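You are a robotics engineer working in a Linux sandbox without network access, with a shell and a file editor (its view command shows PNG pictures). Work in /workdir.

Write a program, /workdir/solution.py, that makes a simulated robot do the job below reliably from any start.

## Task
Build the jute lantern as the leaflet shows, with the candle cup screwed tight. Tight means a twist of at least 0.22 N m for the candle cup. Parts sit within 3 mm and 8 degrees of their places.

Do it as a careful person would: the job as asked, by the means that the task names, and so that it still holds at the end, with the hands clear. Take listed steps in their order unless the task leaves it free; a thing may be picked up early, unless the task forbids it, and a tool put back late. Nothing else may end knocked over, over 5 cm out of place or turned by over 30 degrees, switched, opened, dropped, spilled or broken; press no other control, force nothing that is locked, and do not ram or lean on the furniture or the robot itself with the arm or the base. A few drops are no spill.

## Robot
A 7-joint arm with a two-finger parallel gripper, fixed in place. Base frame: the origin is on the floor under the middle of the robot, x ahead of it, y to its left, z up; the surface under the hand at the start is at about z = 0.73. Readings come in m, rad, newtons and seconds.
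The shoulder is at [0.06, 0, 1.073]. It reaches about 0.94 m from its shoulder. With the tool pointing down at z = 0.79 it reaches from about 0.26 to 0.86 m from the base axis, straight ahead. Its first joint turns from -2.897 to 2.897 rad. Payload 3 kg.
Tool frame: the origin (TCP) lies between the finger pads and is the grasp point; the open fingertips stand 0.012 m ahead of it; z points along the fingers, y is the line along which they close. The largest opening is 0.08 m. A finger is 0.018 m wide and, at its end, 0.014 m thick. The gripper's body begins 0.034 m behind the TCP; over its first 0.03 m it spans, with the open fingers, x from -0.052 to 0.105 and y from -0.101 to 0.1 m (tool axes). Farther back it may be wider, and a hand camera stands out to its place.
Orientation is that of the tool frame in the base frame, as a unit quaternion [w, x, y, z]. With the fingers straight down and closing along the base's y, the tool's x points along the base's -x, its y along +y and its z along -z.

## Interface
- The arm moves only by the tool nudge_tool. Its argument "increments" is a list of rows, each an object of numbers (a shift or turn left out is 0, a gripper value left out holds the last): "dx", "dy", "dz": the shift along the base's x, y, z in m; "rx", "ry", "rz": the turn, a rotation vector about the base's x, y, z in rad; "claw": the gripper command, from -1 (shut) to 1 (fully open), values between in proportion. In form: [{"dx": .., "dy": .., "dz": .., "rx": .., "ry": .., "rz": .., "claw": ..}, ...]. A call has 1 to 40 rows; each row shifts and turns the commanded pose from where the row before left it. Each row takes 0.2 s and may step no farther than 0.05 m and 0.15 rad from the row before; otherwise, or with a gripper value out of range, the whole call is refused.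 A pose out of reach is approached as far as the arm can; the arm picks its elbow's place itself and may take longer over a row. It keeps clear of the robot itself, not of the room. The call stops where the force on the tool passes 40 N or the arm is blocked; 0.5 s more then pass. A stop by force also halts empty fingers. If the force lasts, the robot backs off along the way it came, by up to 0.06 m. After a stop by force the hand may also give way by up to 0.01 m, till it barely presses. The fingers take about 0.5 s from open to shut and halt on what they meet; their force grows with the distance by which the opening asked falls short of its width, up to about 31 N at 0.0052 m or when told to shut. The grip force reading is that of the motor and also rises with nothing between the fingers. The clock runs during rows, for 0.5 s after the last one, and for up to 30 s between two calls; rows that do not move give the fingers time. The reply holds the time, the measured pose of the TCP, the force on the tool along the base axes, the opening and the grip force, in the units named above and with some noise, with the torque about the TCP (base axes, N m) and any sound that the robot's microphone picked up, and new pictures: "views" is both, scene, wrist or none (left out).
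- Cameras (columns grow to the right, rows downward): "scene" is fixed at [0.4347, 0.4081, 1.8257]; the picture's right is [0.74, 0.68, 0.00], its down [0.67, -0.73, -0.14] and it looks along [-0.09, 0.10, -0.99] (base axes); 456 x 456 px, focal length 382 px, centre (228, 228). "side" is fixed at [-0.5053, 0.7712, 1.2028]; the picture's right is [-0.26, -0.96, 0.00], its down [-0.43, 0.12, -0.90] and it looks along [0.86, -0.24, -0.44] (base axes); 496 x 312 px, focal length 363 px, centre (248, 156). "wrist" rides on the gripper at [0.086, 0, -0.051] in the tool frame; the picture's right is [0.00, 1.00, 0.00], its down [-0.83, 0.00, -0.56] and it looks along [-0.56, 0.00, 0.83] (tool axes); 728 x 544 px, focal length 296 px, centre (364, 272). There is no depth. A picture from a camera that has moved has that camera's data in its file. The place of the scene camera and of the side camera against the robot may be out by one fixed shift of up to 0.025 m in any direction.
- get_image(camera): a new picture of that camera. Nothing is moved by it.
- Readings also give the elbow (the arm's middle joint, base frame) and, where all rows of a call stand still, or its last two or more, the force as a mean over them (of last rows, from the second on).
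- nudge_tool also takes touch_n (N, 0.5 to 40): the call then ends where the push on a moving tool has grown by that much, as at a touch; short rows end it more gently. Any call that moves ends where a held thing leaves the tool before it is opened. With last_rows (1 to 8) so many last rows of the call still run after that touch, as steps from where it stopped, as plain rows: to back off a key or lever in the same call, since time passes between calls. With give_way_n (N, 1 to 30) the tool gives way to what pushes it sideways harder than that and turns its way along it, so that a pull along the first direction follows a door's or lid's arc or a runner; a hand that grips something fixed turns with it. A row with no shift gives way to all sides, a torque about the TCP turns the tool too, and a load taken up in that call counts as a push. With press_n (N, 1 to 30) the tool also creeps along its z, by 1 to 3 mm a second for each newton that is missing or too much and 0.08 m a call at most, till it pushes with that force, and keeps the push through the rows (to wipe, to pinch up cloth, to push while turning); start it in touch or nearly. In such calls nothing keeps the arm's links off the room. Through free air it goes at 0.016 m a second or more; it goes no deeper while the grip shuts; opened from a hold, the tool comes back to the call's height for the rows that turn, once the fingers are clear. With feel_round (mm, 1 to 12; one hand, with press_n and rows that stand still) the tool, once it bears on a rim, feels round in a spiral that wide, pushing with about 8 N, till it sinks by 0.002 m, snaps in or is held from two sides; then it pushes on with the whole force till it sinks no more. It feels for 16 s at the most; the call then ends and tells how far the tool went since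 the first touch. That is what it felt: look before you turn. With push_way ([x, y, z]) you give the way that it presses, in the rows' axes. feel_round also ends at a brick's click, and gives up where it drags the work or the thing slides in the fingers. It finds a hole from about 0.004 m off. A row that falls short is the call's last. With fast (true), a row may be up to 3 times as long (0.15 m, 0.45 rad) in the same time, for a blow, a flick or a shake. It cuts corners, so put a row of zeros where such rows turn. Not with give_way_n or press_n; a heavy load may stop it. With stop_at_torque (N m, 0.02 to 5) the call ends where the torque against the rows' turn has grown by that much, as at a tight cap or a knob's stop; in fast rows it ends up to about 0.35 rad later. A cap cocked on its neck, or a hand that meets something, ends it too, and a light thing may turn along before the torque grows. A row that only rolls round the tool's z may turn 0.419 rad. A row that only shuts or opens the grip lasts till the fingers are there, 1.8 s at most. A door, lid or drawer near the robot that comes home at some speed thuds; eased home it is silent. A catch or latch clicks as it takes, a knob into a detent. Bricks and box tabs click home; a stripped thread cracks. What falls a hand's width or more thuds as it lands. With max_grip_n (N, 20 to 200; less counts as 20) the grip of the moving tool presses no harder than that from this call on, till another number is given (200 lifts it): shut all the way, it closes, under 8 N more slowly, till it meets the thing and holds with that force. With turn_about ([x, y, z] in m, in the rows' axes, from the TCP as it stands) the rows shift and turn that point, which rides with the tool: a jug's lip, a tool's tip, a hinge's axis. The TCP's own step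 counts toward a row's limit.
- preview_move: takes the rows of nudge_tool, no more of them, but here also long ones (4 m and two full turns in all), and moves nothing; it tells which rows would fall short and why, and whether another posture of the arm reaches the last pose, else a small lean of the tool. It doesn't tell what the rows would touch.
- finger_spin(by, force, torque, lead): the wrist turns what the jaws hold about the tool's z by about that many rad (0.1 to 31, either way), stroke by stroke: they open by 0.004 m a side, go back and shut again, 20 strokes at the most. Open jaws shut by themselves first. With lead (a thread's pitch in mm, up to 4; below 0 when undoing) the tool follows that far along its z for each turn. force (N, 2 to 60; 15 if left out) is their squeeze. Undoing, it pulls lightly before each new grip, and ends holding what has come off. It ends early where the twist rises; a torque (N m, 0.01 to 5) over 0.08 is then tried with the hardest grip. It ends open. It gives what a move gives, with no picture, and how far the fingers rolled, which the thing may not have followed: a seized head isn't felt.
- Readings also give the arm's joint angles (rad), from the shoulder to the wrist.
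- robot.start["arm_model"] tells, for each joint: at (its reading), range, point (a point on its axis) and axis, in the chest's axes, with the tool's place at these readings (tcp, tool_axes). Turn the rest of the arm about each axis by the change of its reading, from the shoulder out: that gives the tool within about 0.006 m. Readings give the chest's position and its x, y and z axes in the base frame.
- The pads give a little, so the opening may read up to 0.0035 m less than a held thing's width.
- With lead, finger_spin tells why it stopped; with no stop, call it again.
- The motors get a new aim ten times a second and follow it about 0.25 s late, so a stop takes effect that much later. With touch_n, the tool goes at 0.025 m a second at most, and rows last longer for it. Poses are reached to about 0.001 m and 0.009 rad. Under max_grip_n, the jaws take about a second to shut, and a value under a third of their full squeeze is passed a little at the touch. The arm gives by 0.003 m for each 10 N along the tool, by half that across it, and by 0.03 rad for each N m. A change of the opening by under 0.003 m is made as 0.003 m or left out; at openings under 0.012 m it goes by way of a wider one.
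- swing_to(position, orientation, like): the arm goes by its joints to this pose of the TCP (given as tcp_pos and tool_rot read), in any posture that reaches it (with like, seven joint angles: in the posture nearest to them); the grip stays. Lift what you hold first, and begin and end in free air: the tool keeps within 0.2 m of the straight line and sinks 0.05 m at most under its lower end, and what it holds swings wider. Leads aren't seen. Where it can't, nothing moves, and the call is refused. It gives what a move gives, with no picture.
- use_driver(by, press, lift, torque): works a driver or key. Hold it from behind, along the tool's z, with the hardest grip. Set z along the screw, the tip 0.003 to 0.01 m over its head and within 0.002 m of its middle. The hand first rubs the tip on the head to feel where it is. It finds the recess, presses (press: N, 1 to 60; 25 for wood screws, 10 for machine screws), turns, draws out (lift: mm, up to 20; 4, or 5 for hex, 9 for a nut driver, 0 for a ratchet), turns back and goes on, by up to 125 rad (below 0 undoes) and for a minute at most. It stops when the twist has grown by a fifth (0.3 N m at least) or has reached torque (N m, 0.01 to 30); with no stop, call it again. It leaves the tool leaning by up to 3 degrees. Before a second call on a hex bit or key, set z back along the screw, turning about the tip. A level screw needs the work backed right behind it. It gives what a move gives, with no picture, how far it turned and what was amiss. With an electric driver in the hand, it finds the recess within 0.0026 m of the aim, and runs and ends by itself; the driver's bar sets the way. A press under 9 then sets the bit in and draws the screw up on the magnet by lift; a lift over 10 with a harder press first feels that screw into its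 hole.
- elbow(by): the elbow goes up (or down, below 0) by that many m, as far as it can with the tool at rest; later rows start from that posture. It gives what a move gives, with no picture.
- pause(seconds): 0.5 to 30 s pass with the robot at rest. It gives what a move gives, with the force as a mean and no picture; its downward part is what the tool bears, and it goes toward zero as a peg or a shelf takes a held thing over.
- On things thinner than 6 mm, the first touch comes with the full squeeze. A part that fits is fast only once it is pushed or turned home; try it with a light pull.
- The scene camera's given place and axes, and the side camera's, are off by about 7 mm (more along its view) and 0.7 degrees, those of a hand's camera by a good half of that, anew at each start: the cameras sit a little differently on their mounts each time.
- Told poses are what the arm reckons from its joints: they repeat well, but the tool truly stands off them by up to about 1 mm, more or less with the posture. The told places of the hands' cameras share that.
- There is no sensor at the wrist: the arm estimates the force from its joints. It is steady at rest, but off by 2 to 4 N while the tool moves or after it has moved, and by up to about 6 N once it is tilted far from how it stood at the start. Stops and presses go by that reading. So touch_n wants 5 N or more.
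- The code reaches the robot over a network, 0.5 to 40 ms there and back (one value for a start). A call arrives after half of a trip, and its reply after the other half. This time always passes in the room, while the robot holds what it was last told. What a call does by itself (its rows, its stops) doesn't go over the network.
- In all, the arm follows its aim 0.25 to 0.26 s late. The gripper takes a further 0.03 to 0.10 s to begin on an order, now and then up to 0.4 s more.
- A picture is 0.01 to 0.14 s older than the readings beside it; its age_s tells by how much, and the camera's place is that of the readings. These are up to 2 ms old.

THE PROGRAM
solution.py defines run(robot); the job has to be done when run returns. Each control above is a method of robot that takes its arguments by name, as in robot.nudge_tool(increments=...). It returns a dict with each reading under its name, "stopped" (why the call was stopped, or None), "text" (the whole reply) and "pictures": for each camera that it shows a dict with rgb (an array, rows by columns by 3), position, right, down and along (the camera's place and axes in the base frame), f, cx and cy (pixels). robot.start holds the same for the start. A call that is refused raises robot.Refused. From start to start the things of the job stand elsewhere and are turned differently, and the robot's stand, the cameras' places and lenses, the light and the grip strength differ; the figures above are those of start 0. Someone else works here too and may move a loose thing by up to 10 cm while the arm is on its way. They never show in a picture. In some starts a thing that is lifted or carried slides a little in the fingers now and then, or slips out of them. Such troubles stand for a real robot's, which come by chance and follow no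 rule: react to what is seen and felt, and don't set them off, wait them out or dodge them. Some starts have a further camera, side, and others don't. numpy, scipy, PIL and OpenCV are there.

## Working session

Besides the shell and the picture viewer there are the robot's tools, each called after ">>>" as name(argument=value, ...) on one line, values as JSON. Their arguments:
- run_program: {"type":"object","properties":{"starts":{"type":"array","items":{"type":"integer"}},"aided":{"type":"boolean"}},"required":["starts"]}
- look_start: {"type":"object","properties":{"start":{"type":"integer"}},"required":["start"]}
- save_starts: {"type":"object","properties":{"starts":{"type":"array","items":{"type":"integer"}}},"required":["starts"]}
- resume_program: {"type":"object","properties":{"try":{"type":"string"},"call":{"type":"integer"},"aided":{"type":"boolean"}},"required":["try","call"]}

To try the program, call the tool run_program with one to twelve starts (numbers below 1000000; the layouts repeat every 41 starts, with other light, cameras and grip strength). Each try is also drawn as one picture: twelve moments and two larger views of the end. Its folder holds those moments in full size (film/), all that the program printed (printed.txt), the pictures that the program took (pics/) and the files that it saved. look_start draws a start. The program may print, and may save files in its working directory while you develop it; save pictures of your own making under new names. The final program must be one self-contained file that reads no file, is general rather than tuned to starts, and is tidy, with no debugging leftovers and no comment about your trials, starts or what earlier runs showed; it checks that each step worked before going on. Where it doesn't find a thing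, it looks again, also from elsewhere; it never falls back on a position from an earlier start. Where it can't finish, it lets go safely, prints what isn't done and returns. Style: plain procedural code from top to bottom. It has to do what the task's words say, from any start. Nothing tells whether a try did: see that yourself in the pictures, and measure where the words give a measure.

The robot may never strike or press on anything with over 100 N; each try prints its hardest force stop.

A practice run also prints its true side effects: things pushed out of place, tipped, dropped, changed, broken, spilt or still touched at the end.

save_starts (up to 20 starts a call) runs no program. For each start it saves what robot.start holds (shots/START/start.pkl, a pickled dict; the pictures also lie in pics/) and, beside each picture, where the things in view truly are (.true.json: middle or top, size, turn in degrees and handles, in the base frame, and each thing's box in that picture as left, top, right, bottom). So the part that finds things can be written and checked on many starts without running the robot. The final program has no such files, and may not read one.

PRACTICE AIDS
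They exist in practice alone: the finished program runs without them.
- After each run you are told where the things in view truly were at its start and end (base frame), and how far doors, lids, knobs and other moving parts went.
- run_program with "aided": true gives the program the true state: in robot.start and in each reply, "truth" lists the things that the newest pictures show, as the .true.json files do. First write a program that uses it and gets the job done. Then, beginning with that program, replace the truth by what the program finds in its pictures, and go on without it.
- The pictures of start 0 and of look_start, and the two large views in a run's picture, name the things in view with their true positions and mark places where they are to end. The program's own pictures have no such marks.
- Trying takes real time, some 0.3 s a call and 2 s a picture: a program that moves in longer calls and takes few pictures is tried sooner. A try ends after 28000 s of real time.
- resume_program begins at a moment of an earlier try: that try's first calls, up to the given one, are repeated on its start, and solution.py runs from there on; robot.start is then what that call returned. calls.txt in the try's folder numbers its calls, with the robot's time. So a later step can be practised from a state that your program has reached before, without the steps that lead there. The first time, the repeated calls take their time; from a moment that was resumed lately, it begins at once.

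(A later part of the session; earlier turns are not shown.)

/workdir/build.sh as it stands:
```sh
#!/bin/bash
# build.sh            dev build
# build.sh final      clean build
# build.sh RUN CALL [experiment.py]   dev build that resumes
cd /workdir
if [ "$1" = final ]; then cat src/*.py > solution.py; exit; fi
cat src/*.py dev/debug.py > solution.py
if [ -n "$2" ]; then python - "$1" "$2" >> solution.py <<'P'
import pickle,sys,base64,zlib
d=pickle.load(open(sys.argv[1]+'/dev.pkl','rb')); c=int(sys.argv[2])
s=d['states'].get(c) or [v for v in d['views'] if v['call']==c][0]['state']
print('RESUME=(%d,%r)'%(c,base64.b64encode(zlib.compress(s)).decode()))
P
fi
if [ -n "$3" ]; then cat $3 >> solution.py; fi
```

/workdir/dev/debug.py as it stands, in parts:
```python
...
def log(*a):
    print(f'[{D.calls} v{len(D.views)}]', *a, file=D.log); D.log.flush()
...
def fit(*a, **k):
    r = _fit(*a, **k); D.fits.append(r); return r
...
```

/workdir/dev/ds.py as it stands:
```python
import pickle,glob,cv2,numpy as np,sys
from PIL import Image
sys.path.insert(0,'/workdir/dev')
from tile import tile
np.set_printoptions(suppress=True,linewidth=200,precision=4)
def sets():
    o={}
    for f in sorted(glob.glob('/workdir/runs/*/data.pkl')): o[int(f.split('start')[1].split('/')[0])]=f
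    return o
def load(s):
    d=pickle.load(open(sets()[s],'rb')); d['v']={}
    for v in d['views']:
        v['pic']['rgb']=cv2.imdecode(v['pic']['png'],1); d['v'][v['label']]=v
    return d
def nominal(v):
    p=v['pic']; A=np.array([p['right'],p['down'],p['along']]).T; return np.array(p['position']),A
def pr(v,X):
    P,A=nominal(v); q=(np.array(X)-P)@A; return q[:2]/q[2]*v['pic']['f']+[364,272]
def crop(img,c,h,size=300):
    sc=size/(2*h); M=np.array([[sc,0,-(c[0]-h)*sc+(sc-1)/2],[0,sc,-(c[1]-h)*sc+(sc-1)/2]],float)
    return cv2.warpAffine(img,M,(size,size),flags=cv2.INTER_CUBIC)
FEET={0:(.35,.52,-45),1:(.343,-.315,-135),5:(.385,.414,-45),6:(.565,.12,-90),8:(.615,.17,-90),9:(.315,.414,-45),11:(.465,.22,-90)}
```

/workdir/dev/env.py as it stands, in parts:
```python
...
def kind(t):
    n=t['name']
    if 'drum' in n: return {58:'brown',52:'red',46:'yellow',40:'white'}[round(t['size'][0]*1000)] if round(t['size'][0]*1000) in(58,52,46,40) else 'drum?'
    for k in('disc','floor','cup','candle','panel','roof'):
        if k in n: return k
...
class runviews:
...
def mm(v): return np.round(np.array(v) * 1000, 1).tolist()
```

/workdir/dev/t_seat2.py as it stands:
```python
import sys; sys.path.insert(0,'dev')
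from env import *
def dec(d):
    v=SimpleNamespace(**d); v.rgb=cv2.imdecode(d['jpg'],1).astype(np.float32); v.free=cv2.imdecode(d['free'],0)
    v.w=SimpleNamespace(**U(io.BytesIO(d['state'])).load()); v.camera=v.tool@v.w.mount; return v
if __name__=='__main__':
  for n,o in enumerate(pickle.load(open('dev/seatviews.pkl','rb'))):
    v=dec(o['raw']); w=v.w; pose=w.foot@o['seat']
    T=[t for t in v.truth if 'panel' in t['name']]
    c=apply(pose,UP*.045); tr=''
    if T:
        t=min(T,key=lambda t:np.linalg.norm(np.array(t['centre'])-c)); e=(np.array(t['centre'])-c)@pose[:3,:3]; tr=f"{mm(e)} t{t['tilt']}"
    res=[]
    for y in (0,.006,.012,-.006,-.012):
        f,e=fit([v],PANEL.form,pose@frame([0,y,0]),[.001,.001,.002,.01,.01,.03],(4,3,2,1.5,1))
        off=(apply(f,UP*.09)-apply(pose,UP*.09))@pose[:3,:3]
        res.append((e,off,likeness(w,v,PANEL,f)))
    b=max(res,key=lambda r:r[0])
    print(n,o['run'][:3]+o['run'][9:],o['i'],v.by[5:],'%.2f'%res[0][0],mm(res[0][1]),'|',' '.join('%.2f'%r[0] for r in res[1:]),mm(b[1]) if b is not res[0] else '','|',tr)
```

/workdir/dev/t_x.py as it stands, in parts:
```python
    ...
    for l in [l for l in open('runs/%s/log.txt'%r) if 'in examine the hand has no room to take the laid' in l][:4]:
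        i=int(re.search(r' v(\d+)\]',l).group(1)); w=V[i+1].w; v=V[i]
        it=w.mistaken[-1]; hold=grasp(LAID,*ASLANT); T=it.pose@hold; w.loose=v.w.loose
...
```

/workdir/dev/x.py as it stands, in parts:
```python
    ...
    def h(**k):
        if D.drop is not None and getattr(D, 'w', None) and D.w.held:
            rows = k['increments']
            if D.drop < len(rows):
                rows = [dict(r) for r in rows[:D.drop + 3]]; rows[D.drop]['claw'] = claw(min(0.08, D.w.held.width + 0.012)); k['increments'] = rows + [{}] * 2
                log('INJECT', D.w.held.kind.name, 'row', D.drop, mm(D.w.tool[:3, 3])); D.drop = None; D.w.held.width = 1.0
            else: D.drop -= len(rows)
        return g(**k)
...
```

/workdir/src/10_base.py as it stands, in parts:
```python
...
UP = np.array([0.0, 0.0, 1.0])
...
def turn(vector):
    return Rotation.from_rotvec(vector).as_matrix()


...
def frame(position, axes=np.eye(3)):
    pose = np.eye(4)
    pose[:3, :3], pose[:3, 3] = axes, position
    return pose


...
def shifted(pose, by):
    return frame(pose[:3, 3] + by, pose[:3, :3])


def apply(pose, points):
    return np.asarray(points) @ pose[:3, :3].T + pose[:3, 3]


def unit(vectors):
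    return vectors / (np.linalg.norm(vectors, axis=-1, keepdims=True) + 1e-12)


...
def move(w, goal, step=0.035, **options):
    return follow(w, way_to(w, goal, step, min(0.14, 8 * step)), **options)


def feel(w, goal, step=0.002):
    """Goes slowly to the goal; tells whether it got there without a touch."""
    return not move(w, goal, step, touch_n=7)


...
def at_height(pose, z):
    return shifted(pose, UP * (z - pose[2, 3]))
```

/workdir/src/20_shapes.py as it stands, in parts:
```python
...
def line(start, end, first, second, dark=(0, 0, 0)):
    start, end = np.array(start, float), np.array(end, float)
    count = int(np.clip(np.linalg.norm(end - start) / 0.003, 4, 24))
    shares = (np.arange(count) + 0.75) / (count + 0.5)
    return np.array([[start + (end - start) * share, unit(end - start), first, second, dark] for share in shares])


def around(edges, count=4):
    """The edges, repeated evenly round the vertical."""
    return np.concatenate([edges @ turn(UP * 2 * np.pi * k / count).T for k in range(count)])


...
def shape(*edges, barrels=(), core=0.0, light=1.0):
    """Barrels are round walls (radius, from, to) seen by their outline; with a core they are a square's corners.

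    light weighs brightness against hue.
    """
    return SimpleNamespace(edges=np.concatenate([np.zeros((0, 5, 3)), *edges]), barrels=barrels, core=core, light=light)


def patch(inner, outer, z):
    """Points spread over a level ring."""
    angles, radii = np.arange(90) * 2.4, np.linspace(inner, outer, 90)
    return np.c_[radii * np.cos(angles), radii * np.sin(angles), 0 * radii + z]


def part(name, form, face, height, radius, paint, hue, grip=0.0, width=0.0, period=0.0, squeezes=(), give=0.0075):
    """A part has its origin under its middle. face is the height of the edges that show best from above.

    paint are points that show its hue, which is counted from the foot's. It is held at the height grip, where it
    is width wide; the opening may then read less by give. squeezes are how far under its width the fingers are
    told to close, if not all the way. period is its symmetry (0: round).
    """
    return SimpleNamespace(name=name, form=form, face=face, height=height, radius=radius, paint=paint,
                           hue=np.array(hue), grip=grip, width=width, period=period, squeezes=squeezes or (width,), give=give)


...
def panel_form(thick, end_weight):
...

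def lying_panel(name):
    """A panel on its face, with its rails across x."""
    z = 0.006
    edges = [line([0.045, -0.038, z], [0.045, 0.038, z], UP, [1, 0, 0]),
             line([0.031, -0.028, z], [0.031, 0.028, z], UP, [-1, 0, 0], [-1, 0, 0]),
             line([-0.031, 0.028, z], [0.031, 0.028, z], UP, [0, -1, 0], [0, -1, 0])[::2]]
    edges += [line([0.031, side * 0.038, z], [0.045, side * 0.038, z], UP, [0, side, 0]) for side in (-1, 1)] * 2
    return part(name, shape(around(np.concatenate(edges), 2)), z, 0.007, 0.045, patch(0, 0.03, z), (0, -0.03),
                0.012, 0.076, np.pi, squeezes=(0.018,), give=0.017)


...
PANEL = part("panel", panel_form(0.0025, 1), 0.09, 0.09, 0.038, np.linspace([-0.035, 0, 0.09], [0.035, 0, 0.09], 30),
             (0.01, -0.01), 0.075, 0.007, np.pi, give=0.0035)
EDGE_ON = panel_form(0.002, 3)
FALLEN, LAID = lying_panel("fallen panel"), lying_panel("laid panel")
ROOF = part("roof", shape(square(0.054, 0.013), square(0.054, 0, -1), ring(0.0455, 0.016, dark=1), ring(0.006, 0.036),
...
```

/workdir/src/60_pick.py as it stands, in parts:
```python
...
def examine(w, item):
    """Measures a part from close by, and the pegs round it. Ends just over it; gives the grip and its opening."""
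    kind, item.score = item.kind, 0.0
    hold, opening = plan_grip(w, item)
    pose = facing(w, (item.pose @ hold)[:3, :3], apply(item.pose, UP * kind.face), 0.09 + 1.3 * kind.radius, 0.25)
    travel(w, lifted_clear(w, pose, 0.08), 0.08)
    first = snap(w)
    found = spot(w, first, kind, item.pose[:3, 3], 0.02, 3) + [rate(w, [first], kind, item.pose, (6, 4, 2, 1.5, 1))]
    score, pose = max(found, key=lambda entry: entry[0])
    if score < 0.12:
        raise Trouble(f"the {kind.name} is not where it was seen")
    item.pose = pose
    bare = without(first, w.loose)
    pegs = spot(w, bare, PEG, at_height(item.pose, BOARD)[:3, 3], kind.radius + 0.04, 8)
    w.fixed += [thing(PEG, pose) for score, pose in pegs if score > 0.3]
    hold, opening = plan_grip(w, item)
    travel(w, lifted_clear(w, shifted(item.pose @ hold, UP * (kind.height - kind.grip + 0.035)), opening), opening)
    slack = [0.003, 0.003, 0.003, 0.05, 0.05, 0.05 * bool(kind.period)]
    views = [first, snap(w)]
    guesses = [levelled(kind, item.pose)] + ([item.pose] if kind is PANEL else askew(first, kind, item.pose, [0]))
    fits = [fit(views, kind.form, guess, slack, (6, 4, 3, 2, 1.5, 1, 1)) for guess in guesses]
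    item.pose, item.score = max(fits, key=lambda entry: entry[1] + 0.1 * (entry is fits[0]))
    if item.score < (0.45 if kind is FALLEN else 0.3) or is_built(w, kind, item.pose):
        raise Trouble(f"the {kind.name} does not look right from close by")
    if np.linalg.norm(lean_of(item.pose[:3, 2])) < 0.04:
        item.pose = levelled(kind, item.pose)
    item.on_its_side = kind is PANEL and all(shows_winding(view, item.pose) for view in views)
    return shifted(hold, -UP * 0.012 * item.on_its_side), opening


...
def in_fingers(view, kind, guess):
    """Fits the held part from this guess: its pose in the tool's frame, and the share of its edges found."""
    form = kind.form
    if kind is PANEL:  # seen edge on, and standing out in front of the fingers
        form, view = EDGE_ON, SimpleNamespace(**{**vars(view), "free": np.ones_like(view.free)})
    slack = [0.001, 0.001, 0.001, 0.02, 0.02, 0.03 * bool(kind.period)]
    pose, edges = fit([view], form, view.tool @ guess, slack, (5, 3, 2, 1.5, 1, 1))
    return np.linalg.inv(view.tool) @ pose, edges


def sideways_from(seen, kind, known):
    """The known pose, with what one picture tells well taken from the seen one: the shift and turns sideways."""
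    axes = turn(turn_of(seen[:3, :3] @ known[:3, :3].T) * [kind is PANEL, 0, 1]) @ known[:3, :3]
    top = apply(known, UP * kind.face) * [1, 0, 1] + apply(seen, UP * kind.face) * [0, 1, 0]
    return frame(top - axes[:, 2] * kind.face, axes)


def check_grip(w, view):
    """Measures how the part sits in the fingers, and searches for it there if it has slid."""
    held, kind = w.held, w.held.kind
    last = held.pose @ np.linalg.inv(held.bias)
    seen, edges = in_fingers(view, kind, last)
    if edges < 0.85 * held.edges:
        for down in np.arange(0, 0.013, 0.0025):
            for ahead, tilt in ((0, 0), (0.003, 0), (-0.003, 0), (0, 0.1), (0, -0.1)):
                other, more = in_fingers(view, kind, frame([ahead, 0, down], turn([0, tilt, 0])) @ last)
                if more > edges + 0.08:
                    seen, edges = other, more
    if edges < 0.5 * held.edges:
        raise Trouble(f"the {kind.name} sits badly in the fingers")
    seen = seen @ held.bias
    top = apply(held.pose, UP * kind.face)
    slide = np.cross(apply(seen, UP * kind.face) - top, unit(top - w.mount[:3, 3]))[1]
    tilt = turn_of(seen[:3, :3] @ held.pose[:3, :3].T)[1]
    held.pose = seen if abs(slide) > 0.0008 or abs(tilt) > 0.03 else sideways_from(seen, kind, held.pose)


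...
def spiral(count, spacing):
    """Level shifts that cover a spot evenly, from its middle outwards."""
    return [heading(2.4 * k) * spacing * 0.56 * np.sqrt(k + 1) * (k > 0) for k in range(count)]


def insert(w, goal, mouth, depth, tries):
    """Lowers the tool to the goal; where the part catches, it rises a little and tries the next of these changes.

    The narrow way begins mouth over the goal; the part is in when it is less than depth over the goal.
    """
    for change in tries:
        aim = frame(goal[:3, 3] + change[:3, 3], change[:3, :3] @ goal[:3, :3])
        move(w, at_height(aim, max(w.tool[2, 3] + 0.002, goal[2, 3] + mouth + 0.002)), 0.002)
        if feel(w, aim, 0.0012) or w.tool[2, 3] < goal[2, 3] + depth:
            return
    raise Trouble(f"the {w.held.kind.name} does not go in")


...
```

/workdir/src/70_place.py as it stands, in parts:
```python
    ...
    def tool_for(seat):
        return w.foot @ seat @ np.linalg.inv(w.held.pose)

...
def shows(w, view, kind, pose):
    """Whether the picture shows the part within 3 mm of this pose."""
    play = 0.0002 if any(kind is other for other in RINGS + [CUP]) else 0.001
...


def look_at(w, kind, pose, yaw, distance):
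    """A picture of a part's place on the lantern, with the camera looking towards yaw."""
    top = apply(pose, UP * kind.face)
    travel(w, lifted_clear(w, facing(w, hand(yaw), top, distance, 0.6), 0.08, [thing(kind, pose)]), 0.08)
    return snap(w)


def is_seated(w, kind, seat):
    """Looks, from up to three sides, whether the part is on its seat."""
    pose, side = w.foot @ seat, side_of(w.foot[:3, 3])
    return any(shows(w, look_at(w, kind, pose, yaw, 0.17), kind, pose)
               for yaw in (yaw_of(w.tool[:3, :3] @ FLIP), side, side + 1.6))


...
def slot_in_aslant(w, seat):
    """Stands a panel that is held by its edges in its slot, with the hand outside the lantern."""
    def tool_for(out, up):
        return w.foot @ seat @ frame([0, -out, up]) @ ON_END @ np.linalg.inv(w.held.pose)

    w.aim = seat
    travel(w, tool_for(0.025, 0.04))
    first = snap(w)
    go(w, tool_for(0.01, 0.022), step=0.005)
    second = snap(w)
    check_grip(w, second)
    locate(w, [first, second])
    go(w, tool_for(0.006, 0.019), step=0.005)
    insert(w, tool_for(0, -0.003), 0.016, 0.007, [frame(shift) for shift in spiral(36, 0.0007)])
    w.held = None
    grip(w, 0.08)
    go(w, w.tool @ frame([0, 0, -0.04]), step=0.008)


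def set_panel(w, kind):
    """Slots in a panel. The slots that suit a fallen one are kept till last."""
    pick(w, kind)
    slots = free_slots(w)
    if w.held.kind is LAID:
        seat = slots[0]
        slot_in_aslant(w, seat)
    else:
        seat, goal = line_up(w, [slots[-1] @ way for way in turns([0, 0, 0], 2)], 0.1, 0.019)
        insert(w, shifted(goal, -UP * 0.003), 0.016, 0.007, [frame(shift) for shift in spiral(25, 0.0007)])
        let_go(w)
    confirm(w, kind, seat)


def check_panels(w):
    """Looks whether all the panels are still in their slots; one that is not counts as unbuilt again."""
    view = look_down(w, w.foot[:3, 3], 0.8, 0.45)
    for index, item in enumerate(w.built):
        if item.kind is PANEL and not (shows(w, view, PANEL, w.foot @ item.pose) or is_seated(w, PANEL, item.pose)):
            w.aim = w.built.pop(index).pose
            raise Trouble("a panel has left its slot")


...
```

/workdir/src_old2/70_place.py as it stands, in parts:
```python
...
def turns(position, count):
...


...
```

```bash
cd /workdir && python - <<'E'
import re
def sub(f,a,b):
    s=open(f).read(); assert s.count(a)==1,(f,a,s.count(a)); open(f,'w').write(s.replace(a,b))
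f='src/20_shapes.py'
sub(f,'''def part(name, form, face, height, radius, paint, hue, grip=0.0, width=0.0, period=0.0, squeezes=(), give=0.0075):''',
'''def part(name, form, face, height, radius, paint, hue, grip=0.0, width=0.0, period=0.0, squeezes=(), give=0.0075,
         in_hand=None):''')
sub(f,'''told to close, if not all the way. period is its symmetry (0: round).
    """
    return SimpleNamespace(name=name, form=form, face=face, height=height, radius=radius, paint=paint,
                           hue=np.array(hue), grip=grip, width=width, period=period, squeezes=squeezes or (width,), give=give)
''','''told to close, if not all the way. period is its symmetry (0: round). in_hand is its shape between the
    fingers, if it looks different there.
    """
    return SimpleNamespace(name=name, form=form, face=face, height=height, radius=radius, paint=paint,
                           hue=np.array(hue), grip=grip, width=width, period=period, squeezes=squeezes or (width,),
                           give=give, in_hand=in_hand or form)
''')
sub(f,'''def lying_panel(name):
    """A panel on its face, with its rails across x."""''','''def lying_panel(name, grip):
    """A panel on its face, with its rails across x. Held by its edges, it gives and is narrower."""''')
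sub(f,'''    return part(name, shape(around(np.concatenate(edges), 2)), z, 0.007, 0.045, patch(0, 0.03, z), (0, -0.03),
                0.012, 0.076, np.pi, squeezes=(0.018,), give=0.017)
''','''    held = [line([x, -0.027, z], [x, 0.027, z], UP, [1, 0, 0]) for x in (0.031, 0.045)]
    held += [line([0.032, side * 0.0312, z], [0.045, side * 0.0312, z], UP, [0, side, 0]) for side in (-1, 1)] * 6
    return part(name, shape(around(np.concatenate(edges), 2)), z, 0.007, 0.045, patch(0, 0.03, z), (0, -0.03),
                grip, 0.076, np.pi, squeezes=(0.018,), give=0.017, in_hand=shape(around(np.concatenate(held), 2)))
''')
sub(f,'''(0.01, -0.01), 0.075, 0.007, np.pi, give=0.0035)
EDGE_ON = panel_form(0.002, 3)
FALLEN, LAID = lying_panel("fallen panel"), lying_panel("laid panel")''','''(0.01, -0.01), 0.075, 0.007, np.pi, give=0.0035, in_hand=panel_form(0.002, 3))
FALLEN, LAID = lying_panel("fallen panel", 0.0135), lying_panel("laid panel", 0.0123)''')
f='src/60_pick.py'
sub(f,'''    form = kind.form
    if kind is PANEL:  # seen edge on, and standing out in front of the fingers
        form, view = EDGE_ON, SimpleNamespace(**{**vars(view), "free": np.ones_like(view.free)})
''','''    if kind is PANEL:  # seen edge on, and standing out in front of the fingers
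        view = SimpleNamespace(**{**vars(view), "free": np.ones_like(view.free)})
''')
sub(f,"fit([view], form, view.tool @ guess","fit([view], kind.in_hand, view.tool @ guess")
sub(f,'''    item.pose = pose
    bare''','''    item.pose = max((pose @ way for way in turns([0, 0, 0], 2)), key=lambda pose: pose[:3, 0] @ item.pose[:3, 0])
    bare''')
sub(f,'''        for down in np.arange(0, 0.013, 0.0025):
            for ahead, tilt in ((0, 0), (0.003, 0), (-0.003, 0), (0, 0.1), (0, -0.1)):
                other, more = in_fingers(view, kind, frame([ahead, 0, down], turn([0, tilt, 0])) @ last)
''','''        for slide in np.concatenate([np.linspace(0, 0.0125 * way, 6) for way in (UP, -view.tool[2, :3])]):
            for ahead, tilt in ((0, 0), (0.003, 0), (-0.003, 0), (0, 0.1), (0, -0.1)):
                other, more = in_fingers(view, kind, frame(slide + [ahead, 0, 0], turn([0, tilt, 0])) @ last)
''')
sub(f,'''        move(w, at_height(aim, max(w.tool[2, 3] + 0.002, goal[2, 3] + mouth + 0.002)), 0.002)
        if feel(w, aim, 0.0012) or w.tool[2, 3] < goal[2, 3] + depth:
            return
''','''        move(w, at_height(aim, max(w.tool[2, 3], goal[2, 3] + mouth + 0.002)), 0.002)
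        if feel(w, aim, 0.0012) or w.tool[2, 3] < goal[2, 3] + depth:
            return
        move(w, shifted(w.tool, UP * 0.002))
''')
f='src/70_place.py'
sub(f,'''def look_at(w''','''def shows_seated(w, view, kind, pose):
    """Whether the picture shows the part on its seat. A panel may lean in its slot, but not stand inside of it."""
    def edges_at(place):
        return max(fit([view], kind.form, place @ frame([0, 0, 0], turn([lean, 0, 0])),
                       [0.0005, 0.0005, 0.002, 0.01, 0.005, 0.01], (3, 2, 1.5, 1))[1] for lean in (0, 0.055, -0.055))

    if kind is not PANEL:
        return shows(w, view, kind, pose)
    inwards = unit((w.foot - pose)[:3, 3] * [1, 1, 0])
    return edges_at(pose) > max(0.38, edges_at(shifted(pose, 0.011 * inwards + UP * 0.0025)) - 0.06)


def look_at(w''')
sub(f,"return any(shows(w, look_at(","return any(shows_seated(w, look_at(")
sub(f,"not (shows(w, view, PANEL, w.foot @ item.pose) or","not (shows_seated(w, view, PANEL, w.foot @ item.pose) or")
sub(f,'''    insert(w, tool_for(0, -0.003), 0.016, 0.007, [frame(shift) for shift in spiral(36, 0.0007)])
''','''    tries = [frame((w.foot @ seat)[:3, 1] * 0.0005 * k) for k in sorted(range(-9, 10), key=abs)]
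    insert(w, tool_for(0, -0.001), 0.016, 0.008, tries)
''')
sub(f,"insert(w, shifted(goal, -UP * 0.003), 0.016, 0.007, [frame(shift) for shift in spiral(25, 0.0007)])","insert(w, shifted(goal, -UP * 0.001), 0.014, 0.008, [frame(shift) for shift in spiral(25, 0.0007)])")
E
cat > dev/t_laid3.py <<'E'
import sys; sys.path.insert(0,'dev')
from env import *
from t_seat2 import dec
for o in pickle.load(open('dev/laidviews.pkl','rb')):
    a,b=dec(o['take']),dec(o['second'])
    def te(v,p):
        pose=v.tool@p; c=apply(pose,UP*.0035); t=min([t for t in v.truth if 'panel' in t['name']],key=lambda t:np.linalg.norm(np.array(t['centre'])-c))
        return mm((np.array(t['centre'])-c)@pose[:3,:3]),min(t['tilt'],180-t['tilt']),float(round(np.degrees(np.arccos(abs(pose[2,0]))),1))
    w=a.w; h=w.held; before=h.pose
    seen,h.edges=in_fingers(a,LAID,before); h.pose=sideways_from(seen,LAID,before); h.bias=np.linalg.inv(seen)@h.pose
    old=h.pose.copy()
    try: check_grip(w,b)
    except Trouble as e: print(e)
    print(o['run'][:3]+o['run'][9:],o['i'],'%.2f'%h.edges,te(b,old),'->',te(b,h.pose),mm(apply(np.linalg.inv(old)@h.pose,[-.045,0,0])+[.045,0,0]))
E
python dev/t_laid3.py
```

```text
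0610 299 0.80 ([-1.7, 0.3, -1.1], 1, 0.1) -> ([-1.7, 0.3, -1.1], 1, 0.1) [-0.0, 0.1, -0.0]
0610 324 0.80 ([-0.3, 0.8, 0.4], 0, 0.2) -> ([-0.3, 0.6, 0.4], 0, 0.0) [-0.0, 0.3, -0.0]
0610 336 0.80 ([-8.3, -0.2, 0.7], 0, 0.2) -> ([-2.6, 1.1, 1.2], 0, 6.9) [-6.0, -1.3, 4.7]
0610 357 0.77 ([-0.8, -0.3, 0.4], 0, 0.3) -> ([-0.8, -0.4, 0.4], 0, 0.4) [0.0, 0.1, 0.0]
0611 57 0.78 ([-2.2, -0.1, -2.6], 2, 0.3) -> ([-2.2, -0.3, -2.6], 2, 0.3) [-0.0, 0.2, -0.0]
0611 105 0.77 ([-3.1, -0.0, -2.9], 4, 0.4) -> ([-3.1, 0.6, -2.9], 4, 0.2) [0.0, -0.2, -0.0]
0611 305 0.72 ([-1.4, 0.0, -0.5], 0, 0.4) -> ([-1.4, -0.3, -0.5], 0, 1.1) [0.0, -0.2, 0.0]
0611 336 0.78 ([-1.7, -0.2, -0.0], 0, 0.1) -> ([-1.7, -0.2, -0.0], 0, 0.4) [0.0, 0.1, -0.0]
0613 58 0.85 ([-1.6, 0.1, -0.2], 1, 0.5) -> ([0.3, 0.0, -1.9], 1, 2.7) [-1.8, -0.1, -0.2]
0613 83 0.86 ([-0.7, 0.4, 0.5], 0, 0.5) -> ([-0.6, 0.3, 0.5], 0, 0.9) [0.0, -0.3, -0.0]
0613 95 0.81 ([-1.9, 0.5, 0.5], 1, 0.5) -> ([-1.9, 0.6, 0.5], 1, 0.4) [0.0, -0.1, -0.0]
0613 107 0.82 ([-0.7, 0.2, 0.5], 0, 0.3) -> ([-0.7, 0.3, 0.5], 0, 0.3) [0.0, 0.0, -0.0]
0613 119 0.81 ([-1.4, -0.3, 0.1], 0, 0.1) -> ([-1.4, -0.3, 0.1], 0, 0.5) [0.0, -0.3, -0.0]
0618 63 0.77 ([-1.0, 0.3, 1.9], 1, 0.3) -> ([-1.0, 0.4, 1.9], 1, 0.3) [0.0, -0.1, 0.0]
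0618 158 0.82 ([-2.0, -0.8, 1.3], 1, 0.1) -> ([-2.0, -0.5, 1.3], 1, 0.1) [-0.0, -0.2, 0.0]
0618 179 0.81 ([-1.4, -0.9, -0.2], 0, 0.4) -> ([-1.4, -1.0, -0.2], 0, 1.1) [0.0, -0.4, -0.0]
0618 218 0.82 ([-1.3, -0.5, -0.2], 0, 0.4) -> ([-1.3, -0.6, -0.2], 0, 0.4) [0.0, 0.0, 0.0]
```

```bash
cd /workdir && python - <<'E'
def sub(f,a,b):
    s=open(f).read(); assert s.count(a)==1,(f,a,s.count(a)); open(f,'w').write(s.replace(a,b))
f='src/60_pick.py'
sub(f,'''        for slide in np.concatenate([np.linspace(0, 0.0125 * way, 6) for way in (UP, -view.tool[2, :3])]):
            for ahead, tilt in ((0, 0), (0.003, 0), (-0.003, 0), (0, 0.1), (0, -0.1)):
                other, more = in_fingers(view, kind, frame(slide + [ahead, 0, 0], turn([0, tilt, 0])) @ last)
                if more > edges + 0.08:
                    seen, edges = other, more
''','''        slides = np.concatenate([np.linspace(0, 0.0125 * way, 6) for way in (UP, -view.tool[2, :3])])
        for ahead, tilt in ((0, 0), (0.003, 0), (-0.003, 0), (0, 0.1), (0, -0.1)):
            other, more = max((in_fingers(view, kind, frame(slide + [ahead, 0, 0], turn([0, tilt, 0])) @ last)
                               for slide in slides), key=lambda entry: entry[1])
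            if more > edges + 0.08:
                seen, edges = other, more
''')
E
python dev/t_laid3.py | sed -n '1p;3p;5,6p;9p;14p'; grep -h "check_grip" runs/05[4678]*/log.txt runs/04[23]*/log.txt | grep -v "n=1 " | cut -c1-140 | head -40
```

```text
0610 299 0.80 ([-1.7, 0.3, -1.1], 1, 0.1) -> ([-1.7, 0.3, -1.1], 1, 0.1) [-0.0, 0.1, -0.0]
0610 336 0.80 ([-8.3, -0.2, 0.7], 0, 0.2) -> ([-0.4, -0.0, 0.6], 0, 0.4) [-7.8, -0.1, -0.1]
0611 57 0.78 ([-2.2, -0.1, -2.6], 2, 0.3) -> ([-2.2, -0.3, -2.6], 2, 0.3) [-0.0, 0.2, -0.0]
0611 105 0.77 ([-3.1, -0.0, -2.9], 4, 0.4) -> ([-3.1, 0.6, -2.9], 4, 0.2) [0.0, -0.2, -0.0]
0613 58 0.85 ([-1.6, 0.1, -0.2], 1, 0.5) -> ([0.3, 0.0, -1.8], 1, 2.6) [-1.8, -0.1, -0.2]
0618 63 0.77 ([-1.0, 0.3, 1.9], 1, 0.3) -> ([-1.0, 0.4, 1.9], 1, 0.3) [0.0, -0.1, 0.0]
[424 v121] check_grip e=0.55 n=31 slide [-2.7, -0.1, 3.5] twist [ 0.1  0.8 -0. ] err [0.2, -1.5, 0.6] yaw 0.0
[306 v82] check_grip e=0.61 n=31 slide [-0.8, -0.0, 0.7] twist [-0.3  0.2 -0.2] err [0.6, -0.6, -0.8] yaw -0.0
[551 v156] check_grip e=0.68 n=31 slide [-0.8, -0.2, 7.1] twist [-0.5  0.5  0.3] err [0.3, -0.0, -1.5] yaw -0.4
[614 v175] check_grip e=0.80 n=31 slide [0.4, -0.0, 4.5] twist [-0.  -0.  -0.2] err [0.4, 0.1, -0.9] yaw 0.4
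[413 v103] check_grip e=0.61 n=31 slide [-0.1, -0.0, 6.2] twist [0.1 0.1 0.1] err [1.5, -0.1, -0.3] yaw -0.2
[158 v41] check_grip e=0.54 n=31 slide [-2.0, -0.1, 1.3] twist [-0.4 -0.6 -0.2] err [0.5, -0.6, 1.9] yaw -0.0
```

```bash
cd /workdir && cat > dev/t_cg.py <<'E'
import sys,re; sys.path.insert(0,'dev')
from env import *
for f in sorted(glob.glob('runs/0[3456]*/log.txt')):
    I=[int(re.search(r' v(\d+)\]',l).group(1)) for l in open(f) if 'check_grip' in l and 'n=1 ' not in l and 'TROUBLE' not in l]
    if not I or f[5:8] in('059','060','061'): continue
    try: V=runviews(f.split('/')[1])
    except Exception: continue
    for i in I:
        try:
            v=V[i]; w=v.w; k=w.held.kind; old=w.held.pose.copy(); check_grip(w,v)
            c=apply(v.tool@w.held.pose,UP*k.height/2); T=[t for t in v.truth if k.name.split()[-1] in t['name']]
            t=min(T,key=lambda t:np.linalg.norm(np.array(t['centre'])-c)) if T else None
            print(f[5:16],i,k.name,'moved',mm(w.held.pose[:3,3]-old[:3,3]),'err',t and mm(c-t['centre']))
        except Exception as e: print(f[5:16],i,repr(e)[:60])
E
python dev/t_cg.py
```

```text
030_start0/ 118 roof moved [-0.6, 0.1, 6.4] err [-0.1, -0.0, 0.6]
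030_start6/ 75 white drum moved [0.0, 0.0, 0.0] err [-2.0, 0.8, 1.8]
031_start11 47 walnut disc moved [0.0, 0.0, 3.2] err [0.2, -0.8, 0.3]
031_start11 92 candle moved [-0.0, 0.3, 0.0] err [0.4, 0.2, -2.3]
031_start15 95 candle moved [0.0, 0.1, 0.0] err [0.5, 0.6, -2.3]
031_start17 67 floor moved [-0.0, -0.1, 4.3] err [-0.3, 0.8, -0.6]
031_start17 94 panel moved [0.2, -0.1, 6.5] err [-0.3, -0.1, -1.5]
035_start5/ 19 panel moved [0.1, 0.1, 2.7] err [12.0, -11.9, 90.6]
035_start5/ 51 panel moved [-0.0, -0.4, -0.0] err [2.3, 1.8, 99.7]
035_start5/ 73 panel moved [-3.4, -0.3, 4.9] err [-4.8, -0.2, 94.3]
035_start5/ 84 panel moved [-0.0, -0.0, -0.0] err [-1.6, -2.9, 101.6]
043_start41 103 panel moved [0.1, -0.1, 6.2] err [1.6, -0.1, -0.5]
043_start54 41 yellow drum moved [-0.0, -0.1, 0.0] err [0.5, -0.6, 1.9]
054_start44 121 candle moved [-0.0, -0.0, 0.0] err [0.2, -1.5, 0.6]
054_start49 82 candle cup moved [-0.0, -0.1, -0.0] err [0.6, -0.6, -0.8]
054_start58 156 panel moved [0.0, 0.5, 7.1] err [0.3, -0.0, -1.5]
056_start50 175 panel moved [0.3, 0.0, 4.5] err [0.4, 0.1, -0.9]
```

```bash
cd /workdir && ./build.sh && python -c "import ast;ast.parse(open('solution.py').read())"
```

```text
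(no output)
```

>>> run_program(starts=[82,88,90,93,95,97,100,101], aided=true)

```text
start 82: the program ran to its end; ended at 908 s after 523 calls; force stops 0; side effects: none; picture: runs/062_start82/film.png
truly, at the start (base frame, m): wound drum middle [0.239, 0.776, 0.749], turned 48.0 degrees; walnut disc middle [-0.041, 0.732, 0.743], turned -51.0 degrees; wound drum middle [0.028, 0.759, 0.749], turned 159.0 degrees; walnut disc middle [0.059, 0.654, 0.743], turned -139.0 degrees; wound drum middle [0.181, 0.723, 0.748], turned 85.0 degrees; walnut disc middle [0.122, 0.611, 0.743], turned -121.0 degrees; wound drum middle [0.211, 0.649, 0.747], turned -84.0 degrees; slotted lantern floor middle [0.441, 0.324, 0.748], turned 122.0 degrees; battery candle middle [0.66, 0.203, 0.764], turned 144.0 degrees; wound shade panel middle [0.548, 0.4, 0.783], turned -45.0 degrees; wound shade panel middle [0.583, 0.435, 0.783], turned -45.0 degrees; wound shade panel middle [0.647, 0.301, 0.783], turned -45.0 degrees; wound shade panel middle [0.682, 0.336, 0.783], turned -45.0 degrees; lantern roof middle [0.55, 0.111, 0.755], turned -45.0 degrees; candle cup middle [0.507, 0.237, 0.75], turned -12.0 degrees
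truly, at the end (base frame, m): wound drum middle [0.35, 0.519, 0.765], turned -103.0 degrees; walnut disc middle [0.35, 0.519, 0.843], turned -108.0 degrees; wound drum middle [0.35, 0.52, 0.797], turned 74.0 degrees; walnut disc middle [0.349, 0.52, 0.781], turned 115.0 degrees; wound drum middle [0.349, 0.519, 0.828], turned 48.0 degrees; walnut disc middle [0.349, 0.519, 0.813], turned -136.0 degrees; wound drum middle [0.35, 0.519, 0.857], turned -120.0 degrees; slotted lantern floor middle [0.35, 0.519, 0.876], turned 118.0 degrees; battery candle middle [0.351, 0.52, 0.924], turned -165.0 degrees; wound shade panel middle [0.312, 0.499, 0.917], turned -62.0 degrees; wound shade panel middle [0.33, 0.557, 0.917], turned -152.0 degrees; wound shade panel middle [0.388, 0.54, 0.917], turned -62.0 degrees; wound shade panel middle [0.37, 0.481, 0.917], turned -152.0 degrees; lantern roof middle [0.351, 0.52, 0.97], turned 28.0 degrees; candle cup middle [0.35, 0.519, 0.898], turned 163.0 degrees; lantern foot middle [0.35, 0.519, 0.813], turned -61.0 degrees
The lantern is built.

start 88: the program ran to its end; ended at 922 s after 539 calls; force stops 0; side effects: none; picture: runs/062_start88/film.png
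truly, at the start (base frame, m): wound drum middle [0.517, 0.274, 0.749], turned -161.0 degrees; walnut disc middle [0.439, 0.544, 0.743], turned 25.0 degrees; wound drum middle [0.562, 0.478, 0.749], turned 146.0 degrees; walnut disc middle [0.433, 0.469, 0.743], turned 67.0 degrees; wound drum middle [0.633, 0.393, 0.748], turned 123.0 degrees; walnut disc middle [0.492, 0.468, 0.743], turned -21.0 degrees; wound drum middle [0.507, 0.382, 0.747], turned 46.0 degrees; slotted lantern floor middle [0.458, -0.097, 0.748], turned -1.0 degrees; battery candle middle [0.578, -0.16, 0.764], turned 107.0 degrees; wound shade panel middle [0.621, -0.072, 0.783], turned -91.0 degrees; wound shade panel middle [0.671, -0.073, 0.783], turned -91.0 degrees; wound shade panel middle [0.618, -0.212, 0.783], turned -91.0 degrees; wound shade panel middle [0.668, -0.213, 0.783], turned -91.0 degrees; lantern roof middle [0.519, -0.282, 0.756], turned -160.0 degrees; candle cup middle [0.551, -0.081, 0.75], turned 89.0 degrees; drum board middle [0.531, 0.407, 0.737], turned -92.0 degrees
truly, at the end (base frame, m): wound drum middle [0.565, 0.12, 0.765], turned 160.0 degrees; walnut disc middle [0.565, 0.12, 0.781], turned -37.0 degrees; wound drum middle [0.565, 0.12, 0.797], turned 62.0 degrees; walnut disc middle [0.565, 0.119, 0.843], turned 28.0 degrees; wound drum middle [0.565, 0.12, 0.828], turned 83.0 degrees; walnut disc middle [0.565, 0.12, 0.813], turned -15.0 degrees; wound drum middle [0.565, 0.12, 0.857], turned 5.0 degrees; slotted lantern floor middle [0.565, 0.12, 0.876], turned -18.0 degrees; battery candle middle [0.565, 0.12, 0.924], turned 156.0 degrees; wound shade panel middle [0.606, 0.106, 0.917], turned -108.0 degrees; wound shade panel middle [0.552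, 0.078, 0.917], turned 162.0 degrees; wound shade panel middle [0.578, 0.16, 0.917], turned 162.0 degrees; wound shade panel middle [0.524, 0.132, 0.917], turned -108.0 degrees; lantern roof middle [0.565, 0.12, 0.97], turned -108.0 degrees; candle cup middle [0.565, 0.12, 0.898], turned -72.0 degrees; lantern foot middle [0.565, 0.12, 0.813], turned -107.0 degrees
The lantern is built.

start 90: the program ran to its end; ended at 1206 s after 657 calls; force stops 0; side effects: none; picture: runs/062_start90/film.png
truly, at the start (base frame, m): wound drum middle [0.413, 0.423, 0.748], turned 157.0 degrees; walnut disc middle [0.503, 0.506, 0.743], turned 46.0 degrees; wound drum middle [0.613, 0.481, 0.749], turned 77.0 degrees; walnut disc middle [0.495, 0.592, 0.743], turned -32.0 degrees; wound drum middle [0.417, 0.608, 0.745], turned 141.0 degrees; walnut disc middle [0.574, 0.583, 0.743], turned -101.0 degrees; wound drum middle [0.561, 0.354, 0.747], turned 85.0 degrees; slotted lantern floor middle [0.465, -0.062, 0.748], turned -76.0 degrees; battery candle middle [0.58, -0.137, 0.764], turned 84.0 degrees; wound shade panel middle [0.66, -0.044, 0.783], turned -89.0 degrees; wound shade panel middle [0.71, -0.043, 0.783], turned -89.0 degrees; wound shade panel middle [0.662, -0.184, 0.783], turned -89.0 degrees; wound shade panel middle [0.712, -0.183, 0.783], turned -89.0 degrees; lantern roof middle [0.555, -0.254, 0.756], turned -96.0 degrees; candle cup middle [0.615, -0.015, 0.75], turned 108.0 degrees; lantern foot middle [0.615, 0.17, 0.813], turned -90.0 degrees
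truly, at the end (base frame, m): wound drum middle [0.615, 0.17, 0.765], turned 115.0 degrees; walnut disc middle [0.615, 0.17, 0.781], turned 9.0 degrees; wound drum middle [0.615, 0.169, 0.797], turned 39.0 degrees; walnut disc middle [0.615, 0.171, 0.843], turned -96.0 degrees; wound drum middle [0.615, 0.17, 0.828], turned 77.0 degrees; walnut disc middle [0.615, 0.17, 0.813], turned -141.0 degrees; wound drum middle [0.615, 0.17, 0.857], turned 44.0 degrees; slotted lantern floor middle [0.615, 0.17, 0.876], turned -110.0 degrees; battery candle middle [0.616, 0.171, 0.924], turned 131.0 degrees; wound shade panel middle [0.575, 0.186, 0.917], turned -110.0 degrees; wound shade panel middle [0.656, 0.155, 0.917], turned -110.0 degrees; wound shade panel middle [0.629, 0.209, 0.917], turned 160.0 degrees; wound shade panel middle [0.601, 0.13, 0.917], turned 160.0 degrees; lantern roof middle [0.616, 0.17, 0.97], turned -20.0 degrees; candle cup middle [0.615, 0.17, 0.898], turned -83.0 degrees; lantern foot middle [0.615, 0.17, 0.813], turned -109.0 degrees
Setback: the yellow drum does not go in.
The lantern is built.

start 93: the program ran to its end; ended at 1134 s after 617 calls; force stops 0; side effects: none; picture: runs/062_start93/film.png
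truly, at the start (base frame, m): wound drum middle [0.425, 0.375, 0.749], turned 41.0 degrees; walnut disc middle [0.345, 0.625, 0.743], turned -17.0 degrees; wound drum middle [0.46, 0.635, 0.749], turned 126.0 degrees; walnut disc middle [0.33, 0.541, 0.743], turned 141.0 degrees; wound drum middle [0.61, 0.603, 0.745], turned 76.0 degrees; walnut disc middle [0.43, 0.54, 0.743], turned 130.0 degrees; wound drum middle [0.42, 0.477, 0.747], turned 67.0 degrees; slotted lantern floor middle [0.316, -0.033, 0.748], turned 97.0 degrees; battery candle middle [0.48, -0.102, 0.764], turned 61.0 degrees; wound shade panel middle [0.514, 0.007, 0.783], turned -87.0 degrees; wound shade panel middle [0.564, 0.01, 0.783], turned -87.0 degrees; wound shade panel middle [0.523, -0.132, 0.783], turned -87.0 degrees; wound shade panel middle [0.573, -0.129, 0.783], turned -87.0 degrees; lantern roof middle [0.333, -0.192, 0.756], turned 97.0 degrees; candle cup middle [0.456, 0.029, 0.75], turned -7.0 degrees; drum board middle [0.437, 0.514, 0.737], turned -88.0 degrees
truly, at the end (base frame, m): wound drum middle [0.465, 0.219, 0.765], turned 1.0 degrees; walnut disc middle [0.466, 0.219, 0.843], turned -58.0 degrees; wound drum middle [0.465, 0.218, 0.797], turned 81.0 degrees; walnut disc middle [0.465, 0.218, 0.781], turned 98.0 degrees; wound drum middle [0.466, 0.219, 0.828], turned -49.0 degrees; walnut disc middle [0.465, 0.219, 0.813], turned 88.0 degrees; wound drum middle [0.465, 0.218, 0.857], turned 24.0 degrees; slotted lantern floor middle [0.466, 0.219, 0.876], turned 159.0 degrees; battery candle middle [0.465, 0.218, 0.924], turned 130.0 degrees; wound shade panel middle [0.45, 0.179, 0.917], turned -21.0 degrees; wound shade panel middle [0.506, 0.204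, 0.917], turned -111.0 degrees; wound shade panel middle [0.481, 0.259, 0.917], turned -21.0 degrees; wound shade panel middle [0.427, 0.233, 0.917], turned -111.0 degrees; lantern roof middle [0.468, 0.218, 0.97], turned 157.0 degrees; candle cup middle [0.466, 0.219, 0.898], turned -170.0 degrees; lantern foot middle [0.466, 0.219, 0.813], turned -110.0 degrees
Setback: the arm did not get where it was sent.
Setback: the arm did not get where it was sent.
Setback: the arm did not get where it was sent.
Setback: the arm did not get where it was sent.
The lantern is built.

start 95: the program ran to its end; ended at 304 s after 178 calls; force stops 0; side effects: none; picture: runs/062_start95/film.png
truly, at the start (base frame, m): wound drum middle [0.356, 0.609, 0.749], turned 96.0 degrees; walnut disc middle [0.047, 0.63, 0.743], turned -45.0 degrees; wound drum middle [0.104, 0.733, 0.749], turned -105.0 degrees; walnut disc middle [0.097, 0.616, 0.743], turned -48.0 degrees; wound drum middle [0.204, 0.836, 0.748], turned -81.0 degrees; walnut disc middle [0.172, 0.664, 0.743], turned -49.0 degrees; wound drum middle [0.172, 0.548, 0.747], turned 102.0 degrees; slotted lantern floor middle [0.457, 0.207, 0.748], turned -42.0 degrees; battery candle middle [0.74, 0.177, 0.764], turned -152.0 degrees; wound shade panel middle [0.588, 0.338, 0.783], turned -42.0 degrees; wound shade panel middle [0.621, 0.376, 0.783], turned -42.0 degrees; wound shade panel middle [0.692, 0.245, 0.783], turned -42.0 degrees; wound shade panel middle [0.726, 0.282, 0.783], turned -42.0 degrees; lantern roof middle [0.567, 0.103, 0.756], turned -88.0 degrees; candle cup middle [0.531, 0.262, 0.75], turned 56.0 degrees; drum board middle [0.188, 0.645, 0.737], turned -45.0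 degrees
truly, at the end (base frame, m): wound drum middle [0.356, 0.609, 0.749], turned 96.0 degrees; walnut disc middle [0.047, 0.63, 0.743], turned -45.0 degrees; wound drum middle [0.104, 0.733, 0.749], turned -105.0 degrees; walnut disc middle [0.097, 0.616, 0.743], turned -48.0 degrees; wound drum middle [0.204, 0.836, 0.748], turned -81.0 degrees; walnut disc middle [0.172, 0.664, 0.743], turned -49.0 degrees; wound drum middle [0.172, 0.548, 0.747], turned 102.0 degrees; slotted lantern floor middle [0.457, 0.207, 0.748], turned -42.0 degrees; battery candle middle [0.74, 0.177, 0.764], turned -152.0 degrees; wound shade panel middle [0.588, 0.338, 0.783], turned -42.0 degrees; wound shade panel middle [0.621, 0.376, 0.783], turned -42.0 degrees; wound shade panel middle [0.692, 0.245, 0.783], turned -42.0 degrees; wound shade panel middle [0.726, 0.282, 0.783], turned -42.0 degrees; lantern roof middle [0.567, 0.103, 0.756], turned -88.0 degrees; candle cup middle [0.531, 0.262, 0.75], turned 56.0 degrees; leaflet middle [0.544, 0.71, 0.863], turned -49.0 degrees
Setback: the foot is not where it seemed to be.
Setback: the foot is not where it seemed to be.
Setback: the foot is not where it seemed to be.
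Setback: the foot is not where it seemed to be.
Setback: the foot is not where it seemed to be.
Setback: the foot is not where it seemed to be.
Setback: the foot is not where it seemed to be.
Setback: the foot is not where it seemed to be.
Not done: find the foot, thread the brown drum, thread the walnut disc, thread the red drum, thread the walnut disc, thread the yellow drum, thread the walnut disc, thread the white drum, fit the floor, put on the candle cup, tighten the candle cup, put in the candle, slot in the panel, slot in the panel, slot in the panel, slot in the panel, put on the roof.

start 97: the program ran to its end; ended at 930 s after 562 calls; force stops 0; side effects: none; picture: runs/062_start97/film.png
truly, at the start (base frame, m): wound drum middle [0.59, 0.279, 0.749], turned 46.0 degrees; walnut disc middle [0.495, 0.362, 0.743], turned 178.0 degrees; wound drum middle [0.574, 0.435, 0.749], turned -110.0 degrees; walnut disc middle [0.492, 0.429, 0.743], turned 11.0 degrees; wound drum middle [0.695, 0.395, 0.748], turned -61.0 degrees; walnut disc middle [0.508, 0.304, 0.743], turned -143.0 degrees; wound drum middle [0.585, 0.357, 0.747], turned -87.0 degrees; slotted lantern floor middle [0.507, -0.059, 0.748], turned 178.0 degrees; battery candle middle [0.519, -0.15, 0.764], turned 122.0 degrees; wound shade panel middle [0.664, -0.106, 0.783], turned -92.0 degrees; wound shade panel middle [0.714, -0.107, 0.783], turned -92.0 degrees; wound shade panel middle [0.66, -0.246, 0.783], turned -92.0 degrees; wound shade panel middle [0.71, -0.247, 0.783], turned -92.0 degrees; lantern roof middle [0.573, -0.315, 0.756], turned -179.0 degrees; candle cup middle [0.619, -0.116, 0.75], turned -104.0 degrees; shade board middle [0.577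, -0.173, 0.739], turned -92.0 degrees
truly, at the end (base frame, m): wound drum middle [0.614, 0.119, 0.765], turned 11.0 degrees; walnut disc middle [0.615, 0.119, 0.843], turned 139.0 degrees; wound drum middle [0.615, 0.119, 0.797], turned -145.0 degrees; walnut disc middle [0.615, 0.12, 0.813], turned -3.0 degrees; wound drum middle [0.614, 0.119, 0.828], turned -98.0 degrees; walnut disc middle [0.615, 0.119, 0.781], turned 137.0 degrees; wound drum middle [0.615, 0.12, 0.857], turned -127.0 degrees; slotted lantern floor middle [0.615, 0.119, 0.876], turned 165.0 degrees; battery candle middle [0.616, 0.12, 0.924], turned 152.0 degrees; wound shade panel middle [0.627, 0.16, 0.916], turned 165.0 degrees; wound shade panel middle [0.604, 0.077, 0.916], turned 165.0 degrees; wound shade panel middle [0.656, 0.108, 0.916], turned -105.0 degrees; wound shade panel middle [0.573, 0.13, 0.916], turned -105.0 degrees; lantern roof middle [0.613, 0.119, 0.97], turned -106.0 degrees; candle cup middle [0.615, 0.119, 0.898], turned -32.0 degrees; lantern foot middle [0.615, 0.119, 0.813], turned -102.0 degrees
The lantern is built.

start 100: the program ran to its end; ended at 951 s after 550 calls; force stops 0; side effects: none; picture: runs/062_start100/film.png
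truly, at the start (base frame, m): wound drum middle [0.215, 0.468, 0.749], turned -48.0 degrees; walnut disc middle [0.008, 0.644, 0.743], turned -18.0 degrees; wound drum middle [0.115, 0.608, 0.749], turned -9.0 degrees; walnut disc middle [0.06, 0.684, 0.743], turned -152.0 degrees; wound drum middle [-0.032, 0.591, 0.748], turned -42.0 degrees; walnut disc middle [0.107, 0.495, 0.743], turned -64.0 degrees; wound drum middle [0.212, 0.559, 0.747], turned -29.0 degrees; slotted lantern floor middle [0.438, 0.197, 0.748], turned 123.0 degrees; battery candle middle [0.594, 0.174, 0.764], turned -33.0 degrees; wound shade panel middle [0.597, 0.292, 0.783], turned -45.0 degrees; wound shade panel middle [0.632, 0.327, 0.783], turned -45.0 degrees; wound shade panel middle [0.696, 0.193, 0.783], turned -45.0 degrees; wound shade panel middle [0.731, 0.228, 0.783], turned -45.0 degrees; lantern roof middle [0.573, 0.055, 0.756], turned -45.0 degrees; candle cup middle [0.697, 0.103, 0.75], turned 18.0 degrees; shade board middle [0.587, 0.182, 0.739], turned -45.0 degrees
truly, at the end (base frame, m): wound drum middle [0.385, 0.413, 0.765], turned -87.0 degrees; walnut disc middle [0.385, 0.413, 0.781], turned -34.0 degrees; wound drum middle [0.385, 0.413, 0.797], turned -68.0 degrees; walnut disc middle [0.385, 0.413, 0.813], turned 147.0 degrees; wound drum middle [0.386, 0.413, 0.828], turned -105.0 degrees; walnut disc middle [0.386, 0.412, 0.843], turned -126.0 degrees; wound drum middle [0.385, 0.413, 0.857], turned -92.0 degrees; slotted lantern floor middle [0.385, 0.413, 0.876], turned 113.0 degrees; battery candle middle [0.385, 0.414, 0.924], turned 12.0 degrees; wound shade panel middle [0.368, 0.452, 0.917], turned -157.0 degrees; wound shade panel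 middle [0.402, 0.373, 0.917], turned -157.0 degrees; wound shade panel middle [0.425, 0.43, 0.917], turned -67.0 degrees; wound shade panel middle [0.345, 0.396, 0.917], turned -67.0 degrees; lantern roof middle [0.386, 0.412, 0.97], turned 23.0 degrees; candle cup middle [0.385, 0.413, 0.898], turned -177.0 degrees; lantern foot middle [0.385, 0.413, 0.813], turned -63.0 degrees
The lantern is built.

start 101: the program ran to its end; ended at 1004 s after 590 calls; force stops 0; side effects: none; picture: runs/062_start101/film.png
truly, at the start (base frame, m): wound drum middle [0.519, 0.349, 0.749], turned 67.0 degrees; walnut disc middle [0.371, 0.451, 0.743], turned -71.0 degrees; wound drum middle [0.435, 0.455, 0.749], turned -90.0 degrees; walnut disc middle [0.325, 0.365, 0.743], turned -90.0 degrees; wound drum middle [0.501, 0.485, 0.748], turned -6.0 degrees; walnut disc middle [0.455, 0.244, 0.743], turned -131.0 degrees; wound drum middle [0.42, 0.345, 0.747], turned -36.0 degrees; slotted lantern floor middle [0.338, -0.109, 0.748], turned -26.0 degrees; battery candle middle [0.43, -0.368, 0.764], turned 86.0 degrees; wound shade panel middle [0.521, -0.149, 0.783], turned -89.0 degrees; wound shade panel middle [0.571, -0.148, 0.783], turned -89.0 degrees; wound shade panel middle [0.524, -0.289, 0.783], turned -89.0 degrees; wound shade panel middle [0.574, -0.288, 0.783], turned -89.0 degrees; lantern roof middle [0.322, -0.284, 0.756], turned 104.0 degrees; candle cup middle [0.451, -0.161, 0.75], turned 91.0 degrees; lantern foot middle [0.465, 0.07, 0.813], turned -90.0 degrees
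truly, at the end (base frame, m): wound drum middle [0.464, 0.069, 0.765], turned 7.0 degrees; walnut disc middle [0.465, 0.07, 0.843], turned -157.0 degrees; wound drum middle [0.464, 0.069, 0.797], turned -106.0 degrees; walnut disc middle [0.464, 0.069, 0.813], turned -152.0 degrees; wound drum middle [0.464, 0.069, 0.828], turned -68.0 degrees; walnut disc middle [0.465, 0.069, 0.781], turned -168.0 degrees; wound drum middle [0.465, 0.069, 0.857], turned -46.0 degrees; slotted lantern floor middle [0.464, 0.07, 0.876], turned -20.0 degrees; battery candle middle [0.465, 0.069, 0.924], turned 133.0 degrees; wound shade panel middle [0.505, 0.054, 0.916], turned -110.0 degrees; wound shade panel middle [0.449, 0.029, 0.916], turned 160.0 degrees; wound shade panel middle [0.424, 0.084, 0.916], turned -110.0 degrees; wound shade panel middle [0.48, 0.11, 0.916], turned 160.0 degrees; lantern roof middle [0.465, 0.07, 0.97], turned 160.0 degrees; candle cup middle [0.464, 0.07, 0.898], turned 156.0 degrees; lantern foot middle [0.464, 0.07, 0.813], turned -105.0 degrees
Setback: the white drum is not where it was seen.
The lantern is built.
```

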